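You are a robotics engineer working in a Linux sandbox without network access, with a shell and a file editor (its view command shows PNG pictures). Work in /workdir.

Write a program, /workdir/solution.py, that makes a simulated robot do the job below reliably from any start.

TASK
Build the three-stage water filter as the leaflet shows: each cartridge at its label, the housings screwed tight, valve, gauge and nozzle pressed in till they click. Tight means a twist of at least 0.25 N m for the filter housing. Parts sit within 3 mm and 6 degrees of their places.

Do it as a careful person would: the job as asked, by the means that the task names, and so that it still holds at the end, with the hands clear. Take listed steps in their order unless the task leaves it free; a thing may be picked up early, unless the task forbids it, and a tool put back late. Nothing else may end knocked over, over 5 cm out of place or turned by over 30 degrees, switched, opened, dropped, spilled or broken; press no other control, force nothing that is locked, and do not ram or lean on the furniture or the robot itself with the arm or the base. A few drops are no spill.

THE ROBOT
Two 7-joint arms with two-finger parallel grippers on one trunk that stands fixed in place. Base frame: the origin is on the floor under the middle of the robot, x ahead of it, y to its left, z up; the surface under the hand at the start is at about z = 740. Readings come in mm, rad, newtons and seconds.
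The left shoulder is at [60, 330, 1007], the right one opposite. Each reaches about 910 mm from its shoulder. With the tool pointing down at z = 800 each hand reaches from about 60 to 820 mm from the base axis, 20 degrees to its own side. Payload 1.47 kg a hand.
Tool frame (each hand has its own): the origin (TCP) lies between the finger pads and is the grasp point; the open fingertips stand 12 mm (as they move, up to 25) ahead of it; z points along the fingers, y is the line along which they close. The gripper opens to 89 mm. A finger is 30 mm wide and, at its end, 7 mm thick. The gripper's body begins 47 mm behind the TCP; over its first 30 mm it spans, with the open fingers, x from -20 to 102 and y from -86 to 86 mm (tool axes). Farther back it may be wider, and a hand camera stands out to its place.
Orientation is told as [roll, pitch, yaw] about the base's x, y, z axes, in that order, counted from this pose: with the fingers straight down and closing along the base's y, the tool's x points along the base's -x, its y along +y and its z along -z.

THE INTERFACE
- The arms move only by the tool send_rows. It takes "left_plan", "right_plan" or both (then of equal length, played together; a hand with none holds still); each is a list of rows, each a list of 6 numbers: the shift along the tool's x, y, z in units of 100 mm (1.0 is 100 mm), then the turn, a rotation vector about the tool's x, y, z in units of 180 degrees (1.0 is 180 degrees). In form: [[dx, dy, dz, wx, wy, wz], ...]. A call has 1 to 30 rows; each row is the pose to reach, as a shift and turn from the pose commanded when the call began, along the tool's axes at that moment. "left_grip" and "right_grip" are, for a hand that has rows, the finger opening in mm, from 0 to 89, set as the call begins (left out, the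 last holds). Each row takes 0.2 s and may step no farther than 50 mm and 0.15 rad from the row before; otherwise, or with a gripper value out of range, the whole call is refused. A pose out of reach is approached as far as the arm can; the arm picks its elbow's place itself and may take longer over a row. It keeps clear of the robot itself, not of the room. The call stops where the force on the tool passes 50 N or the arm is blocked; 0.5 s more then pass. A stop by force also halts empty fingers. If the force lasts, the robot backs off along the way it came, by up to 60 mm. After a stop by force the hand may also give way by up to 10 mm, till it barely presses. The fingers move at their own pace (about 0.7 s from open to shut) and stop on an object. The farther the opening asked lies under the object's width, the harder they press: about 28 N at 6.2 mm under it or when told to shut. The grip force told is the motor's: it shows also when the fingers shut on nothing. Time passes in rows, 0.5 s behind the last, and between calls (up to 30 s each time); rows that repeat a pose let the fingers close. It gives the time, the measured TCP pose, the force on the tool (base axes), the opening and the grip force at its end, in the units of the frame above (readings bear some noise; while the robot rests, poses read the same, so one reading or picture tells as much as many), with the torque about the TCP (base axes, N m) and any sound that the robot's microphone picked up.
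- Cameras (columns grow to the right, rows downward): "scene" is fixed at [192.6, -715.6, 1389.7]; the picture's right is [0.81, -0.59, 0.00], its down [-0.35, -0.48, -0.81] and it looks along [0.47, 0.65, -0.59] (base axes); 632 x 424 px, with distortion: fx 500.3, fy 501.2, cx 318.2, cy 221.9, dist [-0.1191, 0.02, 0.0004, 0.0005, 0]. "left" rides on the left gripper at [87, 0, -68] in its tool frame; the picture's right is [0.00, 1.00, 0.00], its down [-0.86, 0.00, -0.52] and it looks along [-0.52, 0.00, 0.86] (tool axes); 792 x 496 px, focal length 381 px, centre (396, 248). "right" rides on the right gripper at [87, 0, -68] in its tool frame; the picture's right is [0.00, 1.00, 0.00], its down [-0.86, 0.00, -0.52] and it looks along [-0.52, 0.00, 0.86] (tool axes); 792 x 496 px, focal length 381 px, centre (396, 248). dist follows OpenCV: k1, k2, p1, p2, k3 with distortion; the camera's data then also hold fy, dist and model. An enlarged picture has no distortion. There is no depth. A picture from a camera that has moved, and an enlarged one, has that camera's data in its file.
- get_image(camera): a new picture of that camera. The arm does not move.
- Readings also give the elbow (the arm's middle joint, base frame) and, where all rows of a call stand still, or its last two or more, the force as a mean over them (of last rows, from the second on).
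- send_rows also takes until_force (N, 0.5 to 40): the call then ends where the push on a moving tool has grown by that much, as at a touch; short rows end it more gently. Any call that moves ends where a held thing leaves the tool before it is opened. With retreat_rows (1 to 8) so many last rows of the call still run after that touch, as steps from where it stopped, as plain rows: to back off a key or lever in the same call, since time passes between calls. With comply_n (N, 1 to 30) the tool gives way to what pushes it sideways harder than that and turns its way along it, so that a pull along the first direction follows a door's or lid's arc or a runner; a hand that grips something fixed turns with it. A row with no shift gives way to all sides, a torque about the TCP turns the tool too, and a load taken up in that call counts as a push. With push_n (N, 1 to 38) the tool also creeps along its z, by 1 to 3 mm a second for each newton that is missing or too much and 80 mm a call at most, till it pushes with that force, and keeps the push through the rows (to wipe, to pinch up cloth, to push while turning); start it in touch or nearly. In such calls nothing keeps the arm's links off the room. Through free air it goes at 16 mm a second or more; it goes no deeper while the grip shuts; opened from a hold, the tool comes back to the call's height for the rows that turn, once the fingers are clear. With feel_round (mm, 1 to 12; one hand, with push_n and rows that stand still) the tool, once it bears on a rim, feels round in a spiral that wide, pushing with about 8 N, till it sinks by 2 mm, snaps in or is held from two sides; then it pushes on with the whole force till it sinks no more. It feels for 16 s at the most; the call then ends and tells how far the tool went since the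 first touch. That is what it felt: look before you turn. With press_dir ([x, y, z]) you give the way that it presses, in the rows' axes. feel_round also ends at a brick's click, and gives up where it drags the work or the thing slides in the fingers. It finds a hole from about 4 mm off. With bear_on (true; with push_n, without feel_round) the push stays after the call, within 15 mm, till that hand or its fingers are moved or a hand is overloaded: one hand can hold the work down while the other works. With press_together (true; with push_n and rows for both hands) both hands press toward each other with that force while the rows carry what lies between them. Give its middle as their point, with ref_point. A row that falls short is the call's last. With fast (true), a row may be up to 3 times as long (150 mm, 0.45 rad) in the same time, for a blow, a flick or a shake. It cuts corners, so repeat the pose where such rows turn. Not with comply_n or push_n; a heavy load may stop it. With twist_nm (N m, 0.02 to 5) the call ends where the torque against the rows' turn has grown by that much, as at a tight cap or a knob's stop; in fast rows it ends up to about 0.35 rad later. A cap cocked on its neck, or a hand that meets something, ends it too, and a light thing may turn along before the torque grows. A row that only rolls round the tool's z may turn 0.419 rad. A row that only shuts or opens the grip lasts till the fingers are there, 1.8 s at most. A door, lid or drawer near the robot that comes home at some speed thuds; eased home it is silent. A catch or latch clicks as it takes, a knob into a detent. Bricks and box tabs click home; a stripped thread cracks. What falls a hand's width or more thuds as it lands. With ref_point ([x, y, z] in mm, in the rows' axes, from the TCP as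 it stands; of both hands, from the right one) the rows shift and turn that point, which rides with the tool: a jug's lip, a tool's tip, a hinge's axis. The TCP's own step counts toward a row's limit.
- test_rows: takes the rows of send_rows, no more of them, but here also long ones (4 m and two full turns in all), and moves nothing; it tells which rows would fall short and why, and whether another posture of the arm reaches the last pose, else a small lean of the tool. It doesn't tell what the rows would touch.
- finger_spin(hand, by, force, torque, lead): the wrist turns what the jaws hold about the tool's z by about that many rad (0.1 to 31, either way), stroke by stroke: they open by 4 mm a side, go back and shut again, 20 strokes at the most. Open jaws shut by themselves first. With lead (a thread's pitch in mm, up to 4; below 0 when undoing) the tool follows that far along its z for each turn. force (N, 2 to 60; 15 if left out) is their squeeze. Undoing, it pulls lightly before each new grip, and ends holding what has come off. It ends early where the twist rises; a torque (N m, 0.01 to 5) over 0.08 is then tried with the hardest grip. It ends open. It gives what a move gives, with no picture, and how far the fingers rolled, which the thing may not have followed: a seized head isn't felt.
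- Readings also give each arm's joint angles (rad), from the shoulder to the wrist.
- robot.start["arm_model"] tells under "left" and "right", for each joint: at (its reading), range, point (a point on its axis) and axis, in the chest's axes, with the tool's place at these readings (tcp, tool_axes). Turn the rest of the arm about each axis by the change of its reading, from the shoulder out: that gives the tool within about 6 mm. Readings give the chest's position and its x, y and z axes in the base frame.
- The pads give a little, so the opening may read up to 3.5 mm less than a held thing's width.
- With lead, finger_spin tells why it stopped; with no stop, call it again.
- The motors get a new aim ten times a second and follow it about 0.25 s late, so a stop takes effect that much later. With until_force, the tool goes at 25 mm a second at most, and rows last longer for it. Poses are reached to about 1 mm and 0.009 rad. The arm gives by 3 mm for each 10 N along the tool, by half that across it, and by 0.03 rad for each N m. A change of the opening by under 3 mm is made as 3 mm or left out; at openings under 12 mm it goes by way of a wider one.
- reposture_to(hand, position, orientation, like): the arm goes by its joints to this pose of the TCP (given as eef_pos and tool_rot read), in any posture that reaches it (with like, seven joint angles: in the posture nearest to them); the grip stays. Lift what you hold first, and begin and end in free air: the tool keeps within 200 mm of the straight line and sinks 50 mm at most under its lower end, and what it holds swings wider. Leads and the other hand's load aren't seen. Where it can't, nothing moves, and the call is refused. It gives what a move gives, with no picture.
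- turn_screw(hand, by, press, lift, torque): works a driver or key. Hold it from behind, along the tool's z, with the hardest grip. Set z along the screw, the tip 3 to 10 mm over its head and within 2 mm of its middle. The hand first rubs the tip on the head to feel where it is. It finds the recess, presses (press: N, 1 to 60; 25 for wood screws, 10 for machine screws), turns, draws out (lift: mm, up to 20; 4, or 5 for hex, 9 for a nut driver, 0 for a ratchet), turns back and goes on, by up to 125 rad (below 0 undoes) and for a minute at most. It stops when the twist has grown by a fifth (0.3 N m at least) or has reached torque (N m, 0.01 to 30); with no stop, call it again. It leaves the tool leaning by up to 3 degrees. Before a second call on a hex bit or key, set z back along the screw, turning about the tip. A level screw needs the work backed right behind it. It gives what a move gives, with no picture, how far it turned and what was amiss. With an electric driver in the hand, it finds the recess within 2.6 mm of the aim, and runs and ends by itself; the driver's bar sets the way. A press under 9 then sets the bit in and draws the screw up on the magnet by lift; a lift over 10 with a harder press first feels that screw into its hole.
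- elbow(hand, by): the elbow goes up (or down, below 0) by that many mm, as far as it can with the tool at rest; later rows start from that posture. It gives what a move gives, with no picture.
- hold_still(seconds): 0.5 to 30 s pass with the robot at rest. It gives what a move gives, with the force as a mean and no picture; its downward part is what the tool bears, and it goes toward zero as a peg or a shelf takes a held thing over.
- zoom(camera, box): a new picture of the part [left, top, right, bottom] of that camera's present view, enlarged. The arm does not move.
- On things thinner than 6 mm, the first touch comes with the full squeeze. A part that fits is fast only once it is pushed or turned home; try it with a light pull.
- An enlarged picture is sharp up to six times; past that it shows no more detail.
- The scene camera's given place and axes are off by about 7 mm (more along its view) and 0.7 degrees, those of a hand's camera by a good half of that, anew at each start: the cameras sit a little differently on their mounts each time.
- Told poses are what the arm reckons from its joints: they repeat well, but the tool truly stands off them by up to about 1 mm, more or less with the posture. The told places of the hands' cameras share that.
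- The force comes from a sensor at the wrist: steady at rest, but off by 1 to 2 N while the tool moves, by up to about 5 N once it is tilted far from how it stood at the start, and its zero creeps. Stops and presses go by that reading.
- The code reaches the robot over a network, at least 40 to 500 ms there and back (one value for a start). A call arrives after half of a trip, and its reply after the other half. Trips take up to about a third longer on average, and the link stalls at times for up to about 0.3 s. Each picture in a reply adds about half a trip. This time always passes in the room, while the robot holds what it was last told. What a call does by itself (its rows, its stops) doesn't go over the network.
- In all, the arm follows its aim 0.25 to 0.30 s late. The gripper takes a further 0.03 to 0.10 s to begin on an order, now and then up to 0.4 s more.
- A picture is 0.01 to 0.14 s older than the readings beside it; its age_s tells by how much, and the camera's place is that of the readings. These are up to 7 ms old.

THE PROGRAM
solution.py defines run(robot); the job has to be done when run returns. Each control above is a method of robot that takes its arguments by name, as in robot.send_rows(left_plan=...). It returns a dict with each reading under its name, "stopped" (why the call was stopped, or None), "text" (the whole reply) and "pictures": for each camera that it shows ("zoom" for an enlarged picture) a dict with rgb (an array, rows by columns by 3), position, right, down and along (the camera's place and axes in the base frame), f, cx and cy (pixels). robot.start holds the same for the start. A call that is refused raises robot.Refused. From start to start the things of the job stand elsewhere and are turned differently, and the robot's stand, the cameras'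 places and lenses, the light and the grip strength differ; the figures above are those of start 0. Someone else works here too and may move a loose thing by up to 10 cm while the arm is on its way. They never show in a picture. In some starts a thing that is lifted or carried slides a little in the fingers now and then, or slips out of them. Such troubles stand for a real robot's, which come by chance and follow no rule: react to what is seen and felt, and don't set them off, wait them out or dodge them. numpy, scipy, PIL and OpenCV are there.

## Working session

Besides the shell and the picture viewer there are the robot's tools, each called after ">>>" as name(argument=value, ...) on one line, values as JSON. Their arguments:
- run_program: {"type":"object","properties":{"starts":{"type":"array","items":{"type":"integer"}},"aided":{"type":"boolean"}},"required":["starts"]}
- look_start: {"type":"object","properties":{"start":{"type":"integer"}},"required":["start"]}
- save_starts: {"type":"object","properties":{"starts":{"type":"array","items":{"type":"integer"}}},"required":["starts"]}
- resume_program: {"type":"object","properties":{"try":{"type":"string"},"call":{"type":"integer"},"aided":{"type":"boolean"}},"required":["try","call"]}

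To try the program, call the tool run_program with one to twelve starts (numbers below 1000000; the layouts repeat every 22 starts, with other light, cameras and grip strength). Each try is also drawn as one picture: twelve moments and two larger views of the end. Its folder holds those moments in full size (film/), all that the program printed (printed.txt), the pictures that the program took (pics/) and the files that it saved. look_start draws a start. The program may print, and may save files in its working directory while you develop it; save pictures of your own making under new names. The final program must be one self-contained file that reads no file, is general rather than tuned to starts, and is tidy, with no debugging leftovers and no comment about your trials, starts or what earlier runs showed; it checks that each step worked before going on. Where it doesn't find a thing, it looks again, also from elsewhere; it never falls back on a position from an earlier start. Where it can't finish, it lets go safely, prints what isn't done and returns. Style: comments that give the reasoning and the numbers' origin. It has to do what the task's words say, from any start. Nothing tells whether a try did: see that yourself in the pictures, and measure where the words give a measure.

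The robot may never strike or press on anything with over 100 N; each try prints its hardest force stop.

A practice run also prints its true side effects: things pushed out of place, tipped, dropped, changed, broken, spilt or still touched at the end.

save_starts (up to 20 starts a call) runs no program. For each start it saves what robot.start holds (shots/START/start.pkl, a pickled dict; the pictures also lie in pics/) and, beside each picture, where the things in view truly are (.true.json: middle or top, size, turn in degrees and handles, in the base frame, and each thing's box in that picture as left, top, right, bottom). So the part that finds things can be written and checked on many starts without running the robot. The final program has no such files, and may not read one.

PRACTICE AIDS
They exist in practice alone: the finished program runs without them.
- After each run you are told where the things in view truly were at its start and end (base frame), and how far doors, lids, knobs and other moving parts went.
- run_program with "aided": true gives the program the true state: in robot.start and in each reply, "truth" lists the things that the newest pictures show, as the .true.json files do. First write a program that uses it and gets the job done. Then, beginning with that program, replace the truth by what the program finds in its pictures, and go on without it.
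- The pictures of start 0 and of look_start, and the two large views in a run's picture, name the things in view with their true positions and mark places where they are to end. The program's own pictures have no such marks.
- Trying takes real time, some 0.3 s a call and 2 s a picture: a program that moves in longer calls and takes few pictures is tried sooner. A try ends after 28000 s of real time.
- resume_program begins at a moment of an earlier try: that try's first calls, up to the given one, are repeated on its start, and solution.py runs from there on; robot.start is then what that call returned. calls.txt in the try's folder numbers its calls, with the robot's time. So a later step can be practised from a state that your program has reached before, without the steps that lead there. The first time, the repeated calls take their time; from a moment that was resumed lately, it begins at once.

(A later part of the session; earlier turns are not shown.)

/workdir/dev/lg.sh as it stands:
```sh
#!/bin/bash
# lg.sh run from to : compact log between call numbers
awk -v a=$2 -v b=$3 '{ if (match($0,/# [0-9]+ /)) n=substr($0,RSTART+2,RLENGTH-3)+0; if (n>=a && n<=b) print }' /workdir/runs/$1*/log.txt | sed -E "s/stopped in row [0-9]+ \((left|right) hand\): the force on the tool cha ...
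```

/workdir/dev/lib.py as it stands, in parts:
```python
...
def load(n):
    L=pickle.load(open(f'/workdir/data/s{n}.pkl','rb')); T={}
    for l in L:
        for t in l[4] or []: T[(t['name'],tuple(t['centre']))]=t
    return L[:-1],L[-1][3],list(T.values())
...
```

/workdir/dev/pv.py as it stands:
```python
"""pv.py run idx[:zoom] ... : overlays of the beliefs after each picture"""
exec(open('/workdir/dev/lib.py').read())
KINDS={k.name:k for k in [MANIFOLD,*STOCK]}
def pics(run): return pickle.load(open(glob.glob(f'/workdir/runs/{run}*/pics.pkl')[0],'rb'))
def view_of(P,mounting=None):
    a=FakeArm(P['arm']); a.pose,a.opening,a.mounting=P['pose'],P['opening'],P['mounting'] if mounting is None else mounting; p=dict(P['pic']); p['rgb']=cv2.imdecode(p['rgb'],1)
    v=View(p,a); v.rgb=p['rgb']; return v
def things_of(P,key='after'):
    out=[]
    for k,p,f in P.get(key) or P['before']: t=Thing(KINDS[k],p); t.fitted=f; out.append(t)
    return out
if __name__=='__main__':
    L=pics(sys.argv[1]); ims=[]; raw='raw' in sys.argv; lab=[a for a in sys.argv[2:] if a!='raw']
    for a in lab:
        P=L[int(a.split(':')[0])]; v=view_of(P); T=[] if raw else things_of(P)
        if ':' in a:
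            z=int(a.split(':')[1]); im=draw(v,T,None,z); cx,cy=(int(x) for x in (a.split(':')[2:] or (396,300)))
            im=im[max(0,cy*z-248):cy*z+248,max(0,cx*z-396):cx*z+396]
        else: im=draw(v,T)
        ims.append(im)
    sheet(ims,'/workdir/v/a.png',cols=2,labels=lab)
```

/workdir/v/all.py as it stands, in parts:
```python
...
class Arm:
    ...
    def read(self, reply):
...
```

>>> run_program(starts=[2992,2995,2997,2998,2999,3000])

```text
start 2992: the program ran to its end; ended at 1974 s after 762 calls; force stops 0; side effects: none; picture: runs/063_start2992/film.png
truly, at the start (base frame, mm): seal ring middle [507.0, -322.0, 760.0], turned -82.0 degrees; core tube middle [540.0, -414.0, 790.0], turned -103.0 degrees; sediment cartridge middle [763.0, 261.0, 776.0], turned -169.0 degrees; seal ring middle [596.0, -309.0, 760.0], turned -82.0 degrees; core tube middle [588.0, -425.0, 790.0], turned -103.0 degrees; carbon cartridge middle [810.0, 196.0, 776.0], turned -28.0 degrees; seal ring middle [685.0, -296.0, 760.0], turned -82.0 degrees; core tube middle [637.0, -436.0, 790.0], turned -103.0 degrees; resin cartridge middle [635.0, 271.0, 776.0], turned -55.0 degrees; filter housing middle [549.0, 388.0, 767.0], turned 31.0 degrees; filter housing middle [526.0, 243.0, 787.0], turned -114.0 degrees; filter housing middle [735.0, 376.0, 767.0], turned 156.0 degrees; inlet valve middle [786.0, 50.0, 748.0], turned 143.0 degrees; pressure gauge middle [884.0, -150.0, 762.0], turned -117.0 degrees; outlet nozzle middle [886.0, -254.0, 747.0], turned -96.0 degrees; seal holder middle [596.0, -309.0, 750.0], turned -82.0 degrees
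truly, at the end (base frame, mm): sediment cartridge middle [641.0, 58.0, 820.0], turned -138.0 degrees; seal ring middle [640.0, -30.0, 772.0], turned 22.0 degrees; carbon cartridge middle [641.0, -30.0, 820.0], turned -43.0 degrees; seal ring middle [639.0, 58.0, 772.0], turned 70.0 degrees; core tube middle [640.0, 58.0, 814.0], turned 150.0 degrees; resin cartridge middle [640.0, -119.0, 820.0], turned 19.0 degrees; filter housing middle [640.0, -30.0, 821.0], turned 43.0 degrees; filter housing middle [640.0, 58.0, 821.0], turned -14.0 degrees; filter housing middle [640.0, -118.0, 821.0], turned 24.0 degrees; inlet valve middle [608.0, 138.0, 804.0], turned -90.0 degrees; pressure gauge middle [672.0, 138.0, 794.0], turned -91.0 degrees; outlet nozzle middle [640.0, -208.0, 813.0], turned -92.0 degrees
[762] END calls 762 t 1974 cpu 184 pics 112

start 2995: the program ran to its end; ended at 1932 s after 839 calls; force stops 0; side effects: none; picture: runs/063_start2995/film.png
truly, at the start (base frame, mm): seal ring middle [548.0, -326.0, 760.0], turned -82.0 degrees; core tube middle [638.0, -432.0, 790.0], turned -89.0 degrees; sediment cartridge middle [645.0, 237.0, 776.0], turned -176.0 degrees; seal ring middle [637.0, -313.0, 760.0], turned -82.0 degrees; core tube middle [688.0, -431.0, 790.0], turned -89.0 degrees; carbon cartridge middle [761.0, 138.0, 776.0], turned 53.0 degrees; seal ring middle [726.0, -300.0, 760.0], turned -82.0 degrees; core tube middle [738.0, -431.0, 790.0], turned -89.0 degrees; resin cartridge middle [501.0, 201.0, 776.0], turned -12.0 degrees; filter housing middle [405.0, 348.0, 767.0], turned 99.0 degrees; filter housing middle [565.0, 320.0, 767.0], turned -117.0 degrees; filter housing middle [746.0, 331.0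, 767.0], turned -11.0 degrees; inlet valve middle [763.0, 0.0, 748.0], turned 117.0 degrees; pressure gauge middle [728.0, -104.0, 762.0], turned 25.0 degrees; outlet nozzle middle [872.0, -213.0, 789.0], turned -164.0 degrees; seal holder middle [637.0, -313.0, 750.0], turned -82.0 degrees
truly, at the end (base frame, mm): seal ring middle [639.0, 57.0, 772.0], turned -62.0 degrees; core tube middle [640.0, 58.0, 814.0], turned 165.0 degrees; sediment cartridge middle [640.0, 58.0, 820.0], turned -26.0 degrees; seal ring middle [640.0, -31.0, 772.0], turned 126.0 degrees; carbon cartridge middle [640.0, -30.0, 820.0], turned 39.0 degrees; resin cartridge middle [640.0, -118.0, 820.0], turned -41.0 degrees; filter housing middle [640.0, -30.0, 821.0], turned 41.0 degrees; filter housing middle [640.0, 58.0, 821.0], turned 56.0 degrees; filter housing middle [640.0, -118.0, 821.0], turned 12.0 degrees; inlet valve middle [608.0, 138.0, 804.0], turned -91.0 degrees; pressure gauge middle [672.0, 138.0, 794.0], turned -91.0 degrees; outlet nozzle middle [640.0, -208.0, 813.0], turned -91.0 degrees
[707] Trying again, as the fingers did not close on the outlet nozzle.
[839] END calls 839 t 1932 cpu 292 pics 126

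start 2997: the program ran to its end; ended at 1904 s after 849 calls; force stops 0; side effects: none; picture: runs/063_start2997/film.png
truly, at the start (base frame, mm): seal ring middle [590.0, -299.0, 760.0], turned -86.0 degrees; core tube middle [634.0, -397.0, 790.0], turned -108.0 degrees; sediment cartridge middle [748.0, 253.0, 776.0], turned -91.0 degrees; seal ring middle [680.0, -293.0, 760.0], turned -86.0 degrees; core tube middle [681.0, -413.0, 790.0], turned -108.0 degrees; carbon cartridge middle [756.0, 163.0, 776.0], turned 64.0 degrees; seal ring middle [770.0, -287.0, 760.0], turned -86.0 degrees; core tube middle [729.0, -428.0, 790.0], turned -108.0 degrees; resin cartridge middle [476.0, 248.0, 776.0], turned 47.0 degrees; filter housing middle [495.0, 377.0, 767.0], turned 124.0 degrees; filter housing middle [617.0, 397.0, 767.0], turned -92.0 degrees; filter housing middle [819.0, 465.0, 767.0], turned 86.0 degrees; inlet valve middle [729.0, -42.0, 748.0], turned -28.0 degrees; pressure gauge middle [829.0, -174.0, 762.0], turned -22.0 degrees; outlet nozzle middle [733.0, -196.0, 747.0], turned -20.0 degrees; seal holder middle [680.0, -293.0, 750.0], turned -86.0 degrees
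truly, at the end (base frame, mm): sediment cartridge middle [639.0, 57.0, 820.0], turned -65.0 degrees; core tube middle [640.0, -118.0, 814.0], turned 180.0 degrees; carbon cartridge middle [640.0, -29.0, 820.0], turned -13.0 degrees; seal ring middle [640.0, -118.0, 772.0], turned 170.0 degrees; resin cartridge middle [639.0, -118.0, 820.0], turned 60.0 degrees; filter housing middle [640.0, -118.0, 821.0], turned 24.0 degrees; filter housing middle [640.0, 58.0, 821.0], turned -19.0 degrees; filter housing middle [640.0, -30.0, 821.0], turned 43.0 degrees; inlet valve middle [608.0, 138.0, 804.0], turned -89.0 degrees; pressure gauge middle [672.0, 138.0, 794.0], turned -90.0 degrees; outlet nozzle middle [640.0, -209.0, 813.0], turned -89.0 degrees
[194] Trying again, as the outlet nozzle seems not to be where it was.
[849] END calls 849 t 1904 cpu 385 pics 125

start 2998: the program ran to its end; ended at 1906 s after 843 calls; force stops 1, the hardest at 50 N; side effects: none; picture: runs/063_start2998/film.png
truly, at the start (base frame, mm): seal ring middle [510.0, -369.0, 760.0], turned -88.0 degrees; core tube middle [685.0, -469.0, 790.0], turned -122.0 degrees; sediment cartridge middle [743.0, 202.0, 776.0], turned 95.0 degrees; seal ring middle [600.0, -365.0, 760.0], turned -88.0 degrees; core tube middle [728.0, -495.0, 790.0], turned -122.0 degrees; carbon cartridge middle [742.0, 107.0, 776.0], turned 166.0 degrees; seal ring middle [690.0, -362.0, 760.0], turned -88.0 degrees; core tube middle [770.0, -522.0, 790.0], turned -122.0 degrees; resin cartridge middle [490.0, 117.0, 776.0], turned -117.0 degrees; filter housing middle [519.0, 351.0, 767.0], turned 32.0 degrees; filter housing middle [634.0, 308.0, 767.0], turned 38.0 degrees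; filter housing middle [725.0, 352.0, 767.0], turned -168.0 degrees; inlet valve middle [859.0, -177.0, 748.0], turned 28.0 degrees; pressure gauge middle [742.0, -147.0, 762.0], turned -137.0 degrees; outlet nozzle middle [690.0, -318.0, 751.0], turned -125.0 degrees; seal holder middle [600.0, -365.0, 750.0], turned -88.0 degrees
truly, at the end (base frame, mm): 
[273] Trying again, as the fingers did not close on the sediment cartridge.
[294] Trying again, as the sediment cartridge left the fingers.
[311] Trying again, as the filter housing seems not to be where it was.
[379] Trying again, as the resin cartridge left the fingers.
[730] Trying again, as the right arm falls short of its goal.
[843] END calls 843 t 1906 cpu 220 pics 131

start 2999: the program ran to its end; ended at 1768 s after 783 calls; force stops 1, the hardest at 50 N; side effects: none; picture: runs/063_start2999/film.png
truly, at the start (base frame, mm): seal ring middle [532.0, -409.0, 760.0], turned -89.0 degrees; core tube middle [498.0, -494.0, 790.0], turned -94.0 degrees; sediment cartridge middle [529.0, 112.0, 776.0], turned 152.0 degrees; seal ring middle [622.0, -407.0, 760.0], turned -89.0 degrees; core tube middle [548.0, -497.0, 790.0], turned -94.0 degrees; carbon cartridge middle [801.0, 56.0, 776.0], turned 50.0 degrees; seal ring middle [712.0, -405.0, 760.0], turned -89.0 degrees; core tube middle [598.0, -501.0, 790.0], turned -94.0 degrees; resin cartridge middle [370.0, 49.0, 776.0], turned -98.0 degrees; filter housing middle [433.0, 232.0, 767.0], turned 79.0 degrees; filter housing middle [602.0, 230.0, 767.0], turned -114.0 degrees; filter housing middle [739.0, 240.0, 767.0], turned -12.0 degrees; inlet valve middle [855.0, -232.0, 748.0], turned 38.0 degrees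; pressure gauge middle [728.0, -214.0, 758.0], turned -109.0 degrees; outlet nozzle middle [881.0, -362.0, 747.0], turned -66.0 degrees; tube block middle [548.0, -497.0, 755.0], turned -94.0 degrees
truly, at the end (base frame, mm): seal ring middle [641.0, -217.0, 772.0], turned 117.0 degrees; sediment cartridge middle [640.0, -42.0, 820.0], turned 137.0 degrees; seal ring middle [640.0, -130.0, 772.0], turned -134.0 degrees; core tube middle [640.0, -42.0, 814.0], turned 105.0 degrees; carbon cartridge middle [640.0, -130.0, 820.0], turned -10.0 degrees; seal ring middle [640.0, -43.0, 772.0], turned -60.0 degrees; resin cartridge middle [641.0, -219.0, 820.0], turned -144.0 degrees; filter housing middle [640.0, -130.0, 821.0], turned 10.0 degrees; filter housing middle [640.0, -42.0, 821.0], turned -107.0 degrees; filter housing middle [640.0, -218.0, 821.0], turned -156.0 degrees; inlet valve middle [608.0, 38.0, 804.0], turned -92.0 degrees; pressure gauge middle [672.0, 38.0, 794.0], turned -90.0 degrees; outlet nozzle middle [640.0, -308.0, 813.0], turned -91.0 degrees
[441] Trying again, as the filter housing seems not to be where it was.
[783] END calls 783 t 1768 cpu 174 pics 114

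start 3000: the program ran to its end; ended at 1986 s after 838 calls; force stops 0; side effects: none; picture: runs/063_start3000/film.png
truly, at the start (base frame, mm): seal ring middle [797.0, -77.0, 760.0], turned 74.0 degrees; core tube middle [749.0, 104.0, 790.0], turned 95.0 degrees; sediment cartridge middle [726.0, -552.0, 776.0], turned 112.0 degrees; seal ring middle [710.0, -52.0, 760.0], turned 74.0 degrees; core tube middle [699.0, 100.0, 790.0], turned 95.0 degrees; carbon cartridge middle [499.0, -550.0, 776.0], turned 17.0 degrees; seal ring middle [624.0, -27.0, 760.0], turned 74.0 degrees; core tube middle [649.0, 96.0, 790.0], turned 95.0 degrees; resin cartridge middle [841.0, -512.0, 776.0], turned 43.0 degrees; filter housing middle [597.0, -680.0, 767.0], turned -14.0 degrees; filter housing middle [729.0, -709.0, 767.0], turned -65.0 degrees; filter housing middle [575.0, -807.0, 767.0], turned -117.0 degrees; inlet valve middle [352.0, -304.0, 748.0], turned -98.0 degrees; pressure gauge middle [387.0, -205.0, 762.0], turned 8.0 degrees; outlet nozzle middle [318.0, -178.0, 747.0], turned 172.0 degrees; leaflet middle [347.0, -552.0, 873.0], turned 94.0 degrees
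truly, at the end (base frame, mm): seal ring middle [610.0, -232.0, 772.0], turned -156.0 degrees; core tube middle [610.0, -231.0, 814.0], turned 60.0 degrees; sediment cartridge middle [610.0, -407.0, 820.0], turned -37.0 degrees; seal ring middle [611.0, -319.0, 772.0], turned -71.0 degrees; carbon cartridge middle [611.0, -319.0, 820.0], turned 47.0 degrees; seal ring middle [611.0, -408.0, 772.0], turned 150.0 degrees; resin cartridge middle [610.0, -231.0, 820.0], turned -61.0 degrees; filter housing middle [610.0, -408.0, 821.0], turned 105.0 degrees; filter housing middle [610.0, -232.0, 821.0], turned -71.0 degrees; filter housing middle [610.0, -320.0, 821.0], turned -117.0 degrees; inlet valve middle [642.0, -488.0, 804.0], turned 89.0 degrees; pressure gauge middle [578.0, -488.0, 794.0], turned 90.0 degrees; outlet nozzle middle [610.0, -141.0, 813.0], turned 90.0 degrees; leaflet middle [347.0, -552.0, 873.0], turned 94.0 degrees
[199] Trying again, as the left arm falls short of its goal.
[236] Trying again, as the inlet valve has rolled away.
[838] END calls 838 t 1986 cpu 284 pics 126
```

View /workdir/runs/063_start2998/film.png

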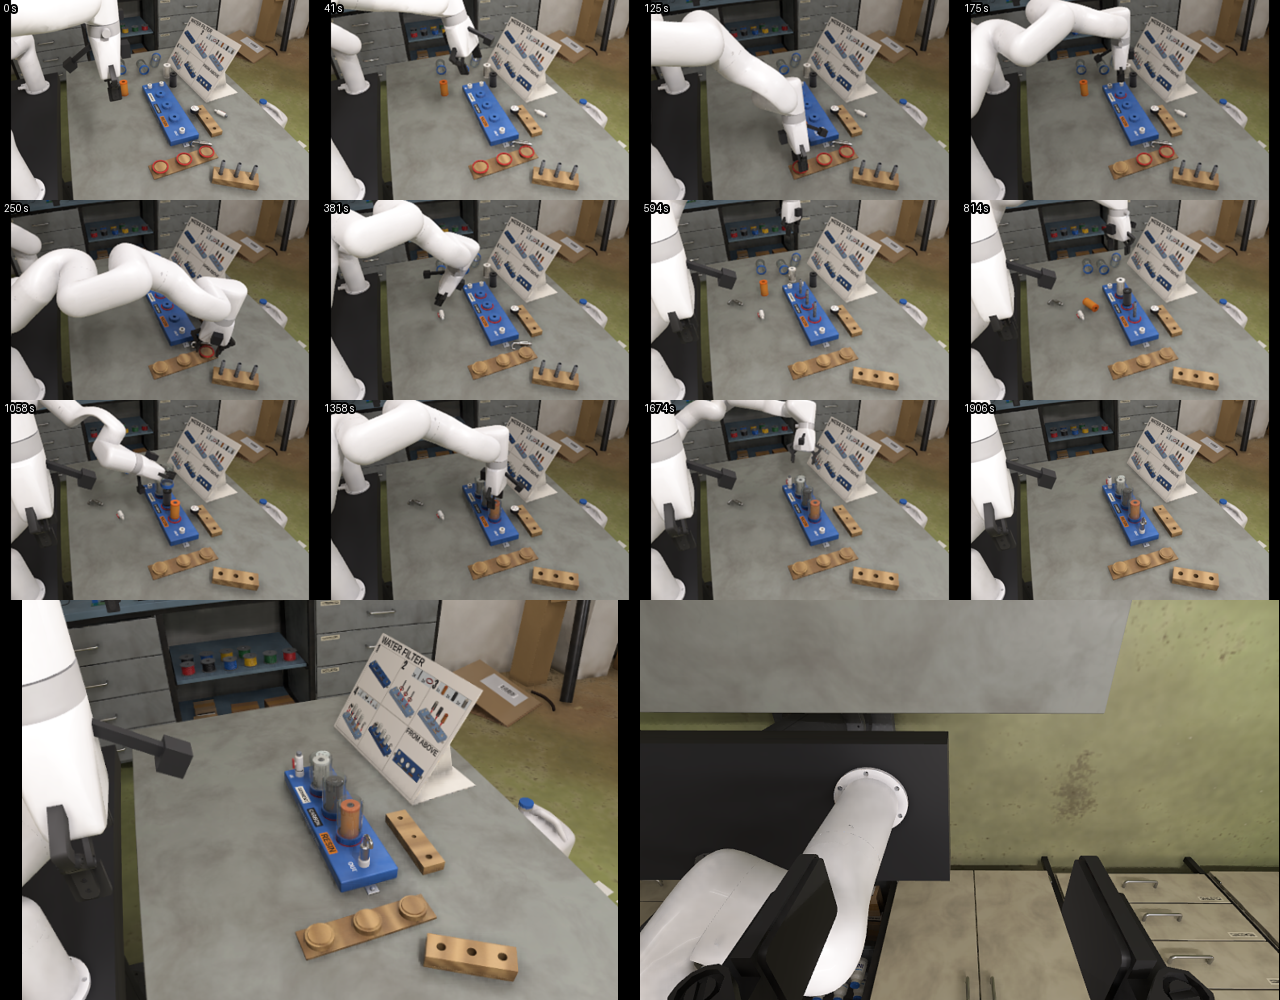

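```bash
cd /workdir; dev/lg.sh 063_start2998 260 275 | cut -c1-180; echo ...; dev/lg.sh 063_start2998 700 843 | cut -c1-180
```

```text
 # 260 546s R send 4 {u: 3.5} [ 641.5 -166.2 857.7] F [-0.1 0. 0.4] w 13.0 TOUCH
 # 261 547s R send 1 [ 641.4 -166.2 857.7] F [0.1 0.1 0.1] w 13.0 
 # 262 548s R send 1 {g: 28.0} [ 641.5 -166.3 857.7] F [0.1 0.1 0.2] w 27.7 
 # 263 550s R send 7 [ 642. -165.7 928.4] F [ 0.2 0. -0.2] w 27.7 
 # 264 picture 46 right insert
 > seen_at core tube
 < seen_at merit 0.38 
== 6 sediment cartridge call 264 t 550 cpu 114
> take sediment cartridge
 > come_to sediment cartridge
 # 267 557s L send 1 {g: 51.89} [ 249.8 479.4 1130. ] F [0.3 0.2 0.8] w 51.8 
 # 270 563s L send 1 [740.8 201.5 876.4] F [0.6 0.1 1. ] w 51.8 
 # 271 picture 47 left come_to
 gone? leaflet False moved 1.8 
 < come_to left lean 15/15 cost 0.1 w 38 s 0 o 52 back 0/0 
 # 272 570s L send 28 {u: 5} [741. 201. 806.1] F [0.6 0. 1.2] w 51.8 
 # 273 572s L send 1 {g: 0.0} [741.1 200.9 806.4] F [0.7 0. 1.3] w 0.0 
Trying again, as the fingers did not close on the sediment cartridge.
> recover
 # 274 573s L send 1 {g: 14.0} [741.1 200.9 806.4] F [ 0.7 -0.1 1.3] w 14.0 
 # 275 574s L send 4 [740.5 201.5 896.7] F [1.1 0.3 1.3] w 14.0 
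...
 # 700 1652s L send 1 [672.6 87.1 842.7] F [-2.6 1.2 11.5] w 25.9 
 # 701 1653s L send 1 [672.7 87.2 842.6] F [-3.1 1.3 15.1] w 25.9 
 # 702 1654s L send 1 [673. 87. 842.5] F [-5.4 1.9 19.1] w 26.6 
 # 703 1655s L send 1 [674. 87.9 841. ] F [-2.7 1.9 21.2] w 28.4 ['heard: snap']
 # 704 1656s L send 1 [672.7 87.1 841.5] F [2. 0.5 3.8] w 25.6 
 # 705 1657s L send 1 [672.4 86.3 861. ] F [ 1.7 -0.3 1.2] w 25.9 
 > inspect pressure gauge
 # 706 1659s L send 5 [671.4 54.2 944.2] F [1.2 0.1 0.8] w 25.9 
 # 707 1660s L send 1 {g: 89.0} [671.4 54.3 944.3] F [1.3 0. 0.9] w 88.6 
 # 716 1674s L send 1 [691.8 121.1 882.9] F [1.1 0.2 1.3] w 88.9 
 < inspect foot 772.6 
== 14 outlet nozzle call 717 t 1674 cpu 200
> take outlet nozzle
 > come_to outlet nozzle
 # 718 1678s L send 1 [691.2 121.2 897.1] F [0.9 0.2 1. ] w 88.6 
 # 721 1684s R send 1 {g: 33.0} [ 250.1 -479.8 1129.7] F [ 0.1 -0.5 -0.1] w 32.8 
 # 725 1690s R send 3 [ 455.3 -121.1 986.8] F [-0.2 -0.2 0.1] w 32.8 
 # 726 1692s R send 3 [441. -66.3 966.2] F [ 0. -0.3 0.2] w 32.8 
 # 727 1693s R send 3 [417.3 -12.6 944.4] F [-0.1 -0.5 0.2] w 32.8 
 # 728 1694s R send 3 [386.3 37.7 921.1] F [ 0.1 -0.2 0.1] w 32.8 
 # 729 1696s R send 3 [346.1 85.1 897.2] F [-0.1 -0.2 0.2] w 32.8 
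 # 730 1697s R send 3 [346.3 84.9 897.4] F [-0.1 -0.2 0.2] w 32.8 ['right hand out of reach, approached as far as the arm can: row 1 (row 1: the arm would meet the other arm; short
Trying again, as the right arm falls short of its goal.
> recover
 # 731 1698s R send 1 {g: 46.8} [346.3 84.9 897.4] F [-0.1 -0.2 0.2] w 46.8 
 > take_stock
 < take_stock missing []
> take outlet nozzle
 > come_to outlet nozzle
 # 746 1730s R send 1 {g: 33.0} [ 250.3 -479.5 1129.9] F [ 0.3 -0.6 0. ] w 32.8 
 # 749 1739s R send 3 [349.4 83.7 841.1] F [ 0.4 -0.5 0.2] w 32.8 
 # 750 picture 115 right come_to
 gone? outlet nozzle False moved 3.3 
 # 751 1742s R send 1 {g: 33.0} [349.5 83.6 841. ] F [ 0.3 -0.5 0.2] w 32.8 
 # 752 1743s R send 1 [351.4 85.5 841. ] F [ 0.3 -0.4 0.2] w 32.8 
 # 753 picture 116 right come_to
 < come_to right lean 30/60 cost 1.0 w 19 s 0 o 33 back 0/45 
 # 754 1750s R send 28 {u: 5} [351.8 85.4 770.7] F [ 0.2 -0.3 0.3] w 32.8 
 # 755 1751s R send 1 {g: 0.0} [351.9 85.6 770.8] F [ 0.4 -0.1 0.3] w 18.7 
 # 756 1754s R send 10 {u: 14} [352.1 85.6 801.1] F [ 0.2 -0.5 -0.6] w 18.7 
> insert outlet nozzle
 # 757 1755s R send 5 [351.1 85.3 905.8] F [ 0.2 -0.4 -0.7] w 18.7 
 # 760 1763s R send 4 [ 619.7 -241.3 848.2] F [ 0.1 -0.4 -0.1] Tz 0.05 w 18.7 
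 # 761 picture 117 right aim
 > measure_load
 < measure_load [ 639.6 -249.8 810.6] share 0.48 
 > mouth outlet nozzle
 < mouth [ 1.2 -1.1 46.2]
 # 762 1765s R send 2 [ 620.9 -240.3 837.6] F [ 0.1 -0.3 -0.2] Tz 0.05 w 18.7 
 > lower
 # 763 1768s R send 16 {u: 3.5} [ 620. -240.9 822.9] F [-0.2 -0.4 0. ] Tz 0.06 w 18.7 TOUCH
 # 764 1769s R send 4 {u: 3.5} [ 620.1 -241. 823. ] F [-0.2 -0.5 0.2] Tz 0.06 w 18.7 TOUCH
 # 765 1787s R send 2 {'push_n': 5, 'feel_round': 4} [ 619.6 -240. 819.6] F [-3.7 -2.3 6.2] w 18.4 ['the right tool went since the first touch: [-0.5, 1.0, -2.7]']
 # 766 picture 118 right push_past_seal
 > measure_load
 < measure_load [ 639. -249.5 782.1] share 0.54 
 > press
 # 767 1788s R send 1 [ 619.6 -240. 819.6] F [-5.1 -2.6 8.2] w 18.4 
 # 768 1789s R send 1 [ 619.6 -240. 815.8] F [-5.2 -2.5 8.5] Tz -0.05 w 18.4 
 # 769 1790s R send 1 [ 619.6 -240.1 815.8] F [-4.1 -2.4 7.1] w 18.4 
 # 770 1792s R send 1 {g: 33.7} [ 619.5 -240. 815.7] F [ 0.1 -0.4 0.3] Tz 0.05 w 33.1 
 # 771 1794s R send 6 [ 584.1 -227. 836.6] F [ 0.2 -0.5 0.3] Tz 0.05 w 33.1 
 # 772 1796s R send 7 [ 583.9 -227.5 906.2] F [ 0.2 -0.4 0.2] Tz 0.05 w 33.1 
> seat outlet nozzle
 > inspect outlet nozzle
 # 773 1797s R send 2 [ 584.5 -227.1 936.7] F [ 0.2 -0.4 0.3] Tz 0.05 w 33.1 
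 # 777 1804s R send 1 {g: 89.0} [ 580.7 -282.6 929.5] F [ 0.3 -0.5 0.1] Tz 0.06 w 88.9 
 # 784 1815s R send 1 [ 640. -287.7 883.5] F [ 0.5 -0.4 0.2] w 88.9 
 < inspect foot 779.5 
 # 786 1817s R send 1 {g: 22.0} [ 639.2 -287.8 882.5] F [ 0.1 -0.3 -0.1] w 22.3 
 # 787 1818s R send 1 [ 639.6 -287.9 896.9] F [ 0.2 -0.4 -0.2] w 22.3 
 # 789 1821s R send 1 [ 637.2 -246.2 898.5] F [ 0.2 -0.4 0. ] w 22.3 
 # 790 1825s R send 18 {u: 5} [ 637.7 -246.2 853.8] F [ 0.2 -0.2 0.1] w 22.3 
 # 791 1826s R send 1 {g: 0.0} [ 637.8 -246.2 853.9] F [ 0.2 -0.1 0.2] w 7.9 
 # 792 1831s R send 20 [ 639.7 -247.4 853.8] F [0.1 2.7 3. ] Tz 0.05 w 7.9 
 # 793 1832s R send 1 [ 639.9 -247.3 853.8] F [-0.3 2.9 3.5] w 7.9 
 # 794 1834s R send 1 {g: 22.0} [ 639.8 -247.7 853.8] F [ 0.2 -0.2 0. ] w 22.0 
 # 795 1836s R send 7 [ 639.5 -248.5 923.4] F [ 0.2 -0.3 0. ] w 22.0 
 > inspect outlet nozzle
 # 798 1843s R send 1 {g: 89.0} [ 580.5 -282.1 929.5] F [ 0.3 -0.5 0.1] Tz 0.07 w 88.6 
 # 806 1854s R send 1 [ 639.8 -287.6 883.1] F [ 0.4 -0.5 0.1] w 88.6 
 < inspect foot 778.3 
 # 808 1855s R send 1 {g: 22.0} [ 639.5 -287.3 882.7] F [ 0.4 -0.5 -0.1] Tz 0.05 w 21.6 
 # 809 1856s R send 2 [ 639.7 -287.3 912.6] F [ 0.1 -0.2 -0.7] w 21.6 
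 # 812 1863s R send 1 [ 638.6 -248.5 897.6] F [ 0.2 -0.3 0.2] w 21.6 
 # 813 1867s R send 18 {u: 5} [ 638.3 -248.4 851.9] F [ 0.2 -0.2 0.2] w 21.6 
 # 814 1868s R send 1 {g: 0.0} [ 638.6 -248.6 852.9] F [ 1. -0.1 0. ] w 7.9 
 # 815 1869s R send 2 [ 639.8 -248.2 852.9] F [-1.1 0.4 2.7] w 7.9 
 # 816 1870s R send 1 [ 639.5 -247.5 852.8] F [-1. 0.7 2.6] w 7.9 
 > press
 # 817 1871s R send 1 [ 640.1 -248.1 852.9] F [-1.7 1.3 6.6] w 7.9 
 # 818 1872s R send 1 [ 640. -247.8 852.6] F [-3.5 1.8 10.9] w 7.9 
 # 819 1873s R send 1 [ 639.8 -247.2 852.2] F [-2.4 1.9 13.9] w 7.9 
 # 820 1874s R send 1 [ 640.3 -247.6 851.9] F [-3.4 3.3 17.8] w 7.9 
 # 821 1874s R send 1 [ 639.8 -248.1 851.3] F [-3. 3.5 20.3] w 7.9 
 # 822 1875s R send 1 [ 640.2 -249.3 850.3] F [-3. 2.5 23.2] w 7.9 
 # 823 1876s R send 1 [ 639.8 -249.6 850. ] F [-1.4 0.9 26.2] w 7.9 
 # 824 1877s R send 1 [ 639.9 -250. 849.7] F [-1.3 -1.4 29.7] w 7.9 
 # 825 1878s R send 1 [ 639.5 -248.6 845.2] F [ 2.3 -1.6 27.4] w 7.9 ['heard: snap']
 # 826 1879s R send 1 [ 639.5 -248.3 845.2] F [-0.2 -1.4 1.2] w 7.9 
 # 827 1880s R send 1 {g: 22.0} [ 639.4 -247.3 845. ] F [ 0.3 -0.1 0.1] w 22.0 
 # 828 1882s R send 7 [ 638.6 -247.3 915.4] F [ 0.4 -0.3 -0.2] w 22.0 
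 > inspect outlet nozzle
 # 831 1889s R send 1 {g: 89.0} [ 580.3 -282.1 929.5] F [ 0.4 -0.4 0. ] Tz 0.06 w 88.9 
 # 838 1900s R send 1 [ 639.4 -287.7 883. ] F [ 0.4 -0.4 -0.2] w 88.9 
 < inspect foot 772.5 
# 840 1901s R send 1 {g: 89.0} [ 639.3 -287.8 882.7] F [ 0.3 -0.3 -0.4] w 88.9 
# 841 1902s R send 1 [ 638.8 -287.6 897.4] F [ 0. -0.2 -0.2] w 88.9 
END calls 843 t 1906 cpu 220 pics 131
```

```bash
cd /workdir; cat > /tmp/t.py <<'E'
exec(open('/workdir/dev/pv.py').read().split("\nif __name__")[0])
L=pics('060_start1010')
for i,P in enumerate(L):
    if 44<=i<=64: print(i,P['call'],P['where'],None if P['truth'] is None else len(P['truth']),[(t['name'][:6],t['centre'],t['tilt'],t['yaw']) for t in P['truth'] or [] if 'cartr' in t['name']])
print([t for t in L[50]['truth'] if 'cartr' in t['name']][:1])
E
python3 /tmp/t.py; grep -n -E "^==|Trying" runs/060_start1010/log.txt | head -30
```

```text
44 233 insert 16 [('sedime', [752.0, 259.0, 776.0], 0, -34.0), ('carbon', [749.0, 354.0, 776.0], 0, -75.0), ('resin ', [416.0, 293.0, 776.0], 0, -132.0)]
45 240 come_to 16 [('sedime', [752.0, 259.0, 776.0], 0, -34.0), ('carbon', [749.0, 354.0, 776.0], 0, -75.0), ('resin ', [416.0, 293.0, 776.0], 0, -132.0)]
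46 247 aim 16 [('sedime', [640.0, 158.0, 918.0], 0, 116.0), ('carbon', [749.0, 354.0, 776.0], 0, -75.0), ('resin ', [416.0, 293.0, 776.0], 0, -132.0)]
47 256 insert 16 [('sedime', [641.0, 157.0, 820.0], 0, 116.0), ('carbon', [749.0, 354.0, 776.0], 0, -75.0), ('resin ', [416.0, 293.0, 776.0], 0, -132.0)]
48 260 come_to 16 [('sedime', [641.0, 157.0, 820.0], 0, 116.0), ('carbon', [749.0, 354.0, 776.0], 0, -75.0), ('resin ', [416.0, 293.0, 776.0], 0, -132.0)]
49 270 pictures_from 16 [('sedime', [641.0, 157.0, 820.0], 0, 116.0), ('carbon', [748.0, 61.0, 776.0], 180, 152.0), ('resin ', [416.0, 293.0, 776.0], 0, -132.0)]
50 273 pictures_from 16 [('sedime', [641.0, 157.0, 820.0], 0, 116.0), ('carbon', [748.0, 61.0, 776.0], 180, 152.0), ('resin ', [416.0, 293.0, 776.0], 0, -132.0)]
51 276 pictures_from 16 [('sedime', [641.0, 157.0, 820.0], 0, 116.0), ('carbon', [748.0, 61.0, 776.0], 180, 152.0), ('resin ', [416.0, 293.0, 776.0], 0, -132.0)]
52 278 pictures_from 16 [('sedime', [641.0, 157.0, 820.0], 0, 116.0), ('carbon', [748.0, 61.0, 776.0], 180, 152.0), ('resin ', [416.0, 293.0, 776.0], 0, -132.0)]
53 283 come_to 16 [('sedime', [641.0, 157.0, 820.0], 0, 116.0), ('carbon', [748.0, 61.0, 776.0], 180, 152.0), ('resin ', [416.0, 293.0, 776.0], 0, -132.0)]
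54 289 pictures_from 16 [('sedime', [641.0, 157.0, 820.0], 0, 116.0), ('carbon', [748.0, 61.0, 776.0], 180, 152.0), ('resin ', [416.0, 293.0, 776.0], 0, -132.0)]
55 292 pictures_from 16 [('sedime', [641.0, 157.0, 820.0], 0, 116.0), ('carbon', [748.0, 61.0, 776.0], 180, 152.0), ('resin ', [416.0, 293.0, 776.0], 0, -132.0)]
56 295 pictures_from 16 [('sedime', [641.0, 157.0, 820.0], 0, 116.0), ('carbon', [748.0, 61.0, 776.0], 180, 152.0), ('resin ', [416.0, 293.0, 776.0], 0, -132.0)]
57 297 pictures_from 16 [('sedime', [641.0, 157.0, 820.0], 0, 116.0), ('carbon', [748.0, 61.0, 776.0], 180, 152.0), ('resin ', [416.0, 293.0, 776.0], 0, -132.0)]
58 302 come_to 16 [('sedime', [641.0, 157.0, 820.0], 0, 116.0), ('carbon', [748.0, 61.0, 776.0], 180, 152.0), ('resin ', [416.0, 293.0, 776.0], 0, -132.0)]
59 308 aim 16 [('sedime', [641.0, 157.0, 820.0], 0, 116.0), ('carbon', [639.0, 70.0, 918.0], 180, 137.0), ('resin ', [416.0, 293.0, 776.0], 0, -132.0)]
60 317 insert 0 []
61 322 come_to 0 []
62 331 pictures_from 0 []
63 333 pictures_from 0 []
64 335 pictures_from 0 []
[{'name': 'sediment cartridge', 'centre': [641.0, 157.0, 820.0], 'size': [38.0, 38.0, 72.0], 'yaw': 116.0, 'tilt': 0, 'foot_top_z': [784.0, 856.0]}]
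52:==  0 seal ring call 49 t 75 cpu 34
108:==  1 seal ring call 86 t 168 cpu 43
169:==  2 seal ring call 124 t 238 cpu 47
226:==  call 160 t 302 cpu 51
246:==  3 core tube call 173 t 354 cpu 102
279:==  4 core tube call 194 t 396 cpu 106
309:==  5 core tube call 212 t 431 cpu 109
342:==  6 sediment cartridge call 233 t 472 cpu 111
377:==  7 carbon cartridge call 256 t 528 cpu 113
392:Trying again, as the carbon cartridge left the fingers.
417:Trying again, as the outlet nozzle seems not to be where it was.
468:==  8 resin cartridge call 317 t 652 cpu 129
483:Trying again, as the resin cartridge left the fingers.
532:==  9 filter housing call 361 t 743 cpu 134
588:==  10 filter housing call 401 t 894 cpu 138
639:==  11 filter housing call 436 t 1035 cpu 143
698:==  12 inlet valve call 479 t 1207 cpu 146
810:==  13 pressure gauge call 570 t 1351 cpu 159
937:==  14 outlet nozzle call 674 t 1516 cpu 167
1025:Trying again, as the outlet nozzle does not go into its place.
```

```bash
cd /workdir; cat > /tmp/t.py <<'E'
import pickle,glob
for d in sorted(glob.glob('/workdir/runs/*/pics.pkl')):
    try: L=pickle.load(open(d,'rb'))
    except Exception as e: continue
    if not L or not isinstance(L[0],dict) or L[0].get('truth') is None: continue
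    first_empty=next((i for i,P in enumerate(L) if P['truth']==[] ),None); n_empty=sum(P['truth']==[] for P in L)
    flips={}
    for i,P in enumerate(L):
        for t in P['truth'] or []:
            if t['tilt']>150 and any(k in t['name'] for k in('cartr','tube','ring')): flips.setdefault(t['name'],[]).append((i,[int(c) for c in t['centre']]))
    if first_empty is not None or flips: print(d.split('/')[-2],len(L),'empty from',first_empty,n_empty,{k:(v[0],v[-1]) for k,v in flips.items()})
E
python3 /tmp/t.py; python3 dev/pv.py 060_start1010 48:3:396:250 58:3:396:250 59:2:396:300 60:3:396:250 raw
```

```text
048_start126 155 empty from 125 8 {}
050_start130 114 empty from None 0 {'resin cartridge': ((57, [639, -16, 918]), (113, [640, -17, 820]))}
051_start129 124 empty from 73 51 {'sediment cartridge': ((72, [641, 57, 914]), (72, [641, 57, 914]))}
053_start119 117 empty from None 0 {'resin cartridge': ((69, [641, -118, 918]), (116, [640, -118, 820]))}
054_start122 132 empty from 65 67 {'carbon cartridge': ((64, [641, 70, 918]), (64, [641, 70, 918]))}
054_start125 171 empty from 104 5 {}
060_start1010 138 empty from 60 78 {'carbon cartridge': ((49, [748, 61, 776]), (59, [639, 70, 918]))}
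```

View /workdir/v/a.png

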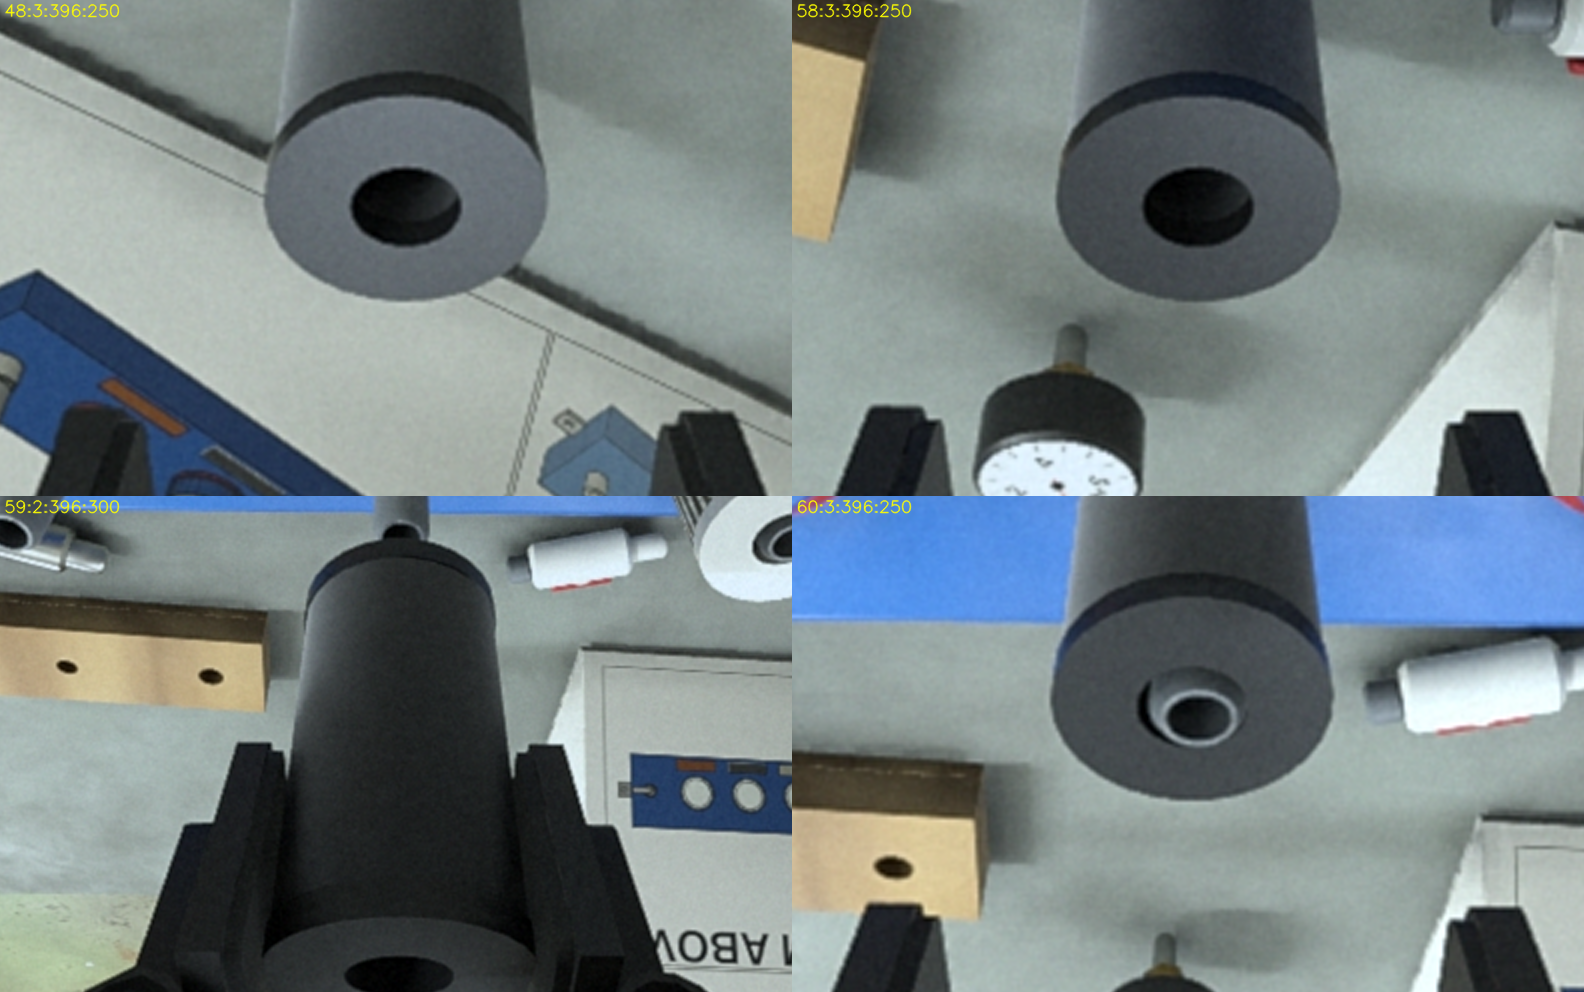

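```bash
cd /workdir; cat > /tmp/t.py <<'E'
import pickle,glob
for r in ('048_start126','054_start125'):
    L=pickle.load(open(f'/workdir/runs/{r}/pics.pkl','rb'))
    E=[i for i,P in enumerate(L) if P['truth']==[]]; print(r,E)
    for i in (E[0]-1,E[-1]+1):
        print('  ',i,L[i]['where'],L[i]['call'],[(t['name'],t['centre'],t['tilt']) for t in L[i]['truth'] if t['tilt']>20])
E
python3 /tmp/t.py; grep -h "truly" -r runs/059_start151/*.txt | head -3; grep -n "Trying" runs/048_start126/log.txt runs/054_start125/log.txt | cut -c1-150
```

```text
048_start126 [125, 126, 127, 128, 129, 130, 131, 132]
   124 push_past_seal 748 [('outlet nozzle', [740.0, -170.0, 747.0], 90)]
   133 set_down 800 [('pressure gauge', [432.0, -11.0, 759.0], 90), ('outlet nozzle', [740.0, -170.0, 747.0], 90)]
054_start125 [104, 105, 106, 107, 108]
   103 come_to 651 [('pressure gauge', [439.0, 0.0, 759.0], 90), ('outlet nozzle', [360.0, 140.0, 747.0], 90)]
   109 set_down 696 [('pressure gauge', [445.0, -6.0, 759.0], 90), ('outlet nozzle', [360.0, 140.0, 747.0], 90)]
runs/048_start126/log.txt:637:Trying again, as the filter housing seems not to be where it was.
runs/048_start126/log.txt:813:Trying again, as the pressure gauge seems not to be where it was.
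runs/048_start126/log.txt:877:Trying again, as the right arm falls short of its goal.
runs/048_start126/log.txt:956:Trying again, as the fingers did not close on the pressure gauge.
runs/048_start126/log.txt:1066:Trying again, as the pressure gauge is not in its port.
runs/054_start125/log.txt:362:Trying again, as the core tube left the fingers.
runs/054_start125/log.txt:543:Trying again, as the filter housing seems not to be where it was.
runs/054_start125/log.txt:642:Trying again, as the filter housing seems not to be where it was.
runs/054_start125/log.txt:949:Trying again, as the pressure gauge left the fingers.
runs/054_start125/log.txt:983:Trying again, as the pressure gauge is held so that it can't be set down.
```

```bash
cd /workdir; python3 dev/pv.py 048_start126 130 132 raw; cp v/a.png v/b.png; python3 dev/pv.py 054_start125 106 108 raw; python3 - <<'E'
import cv2,numpy as np
cv2.imwrite('/workdir/v/a.png',np.vstack([cv2.imread('/workdir/v/b.png'),cv2.imread('/workdir/v/a.png')]))
E
```

```text
(no output)
```

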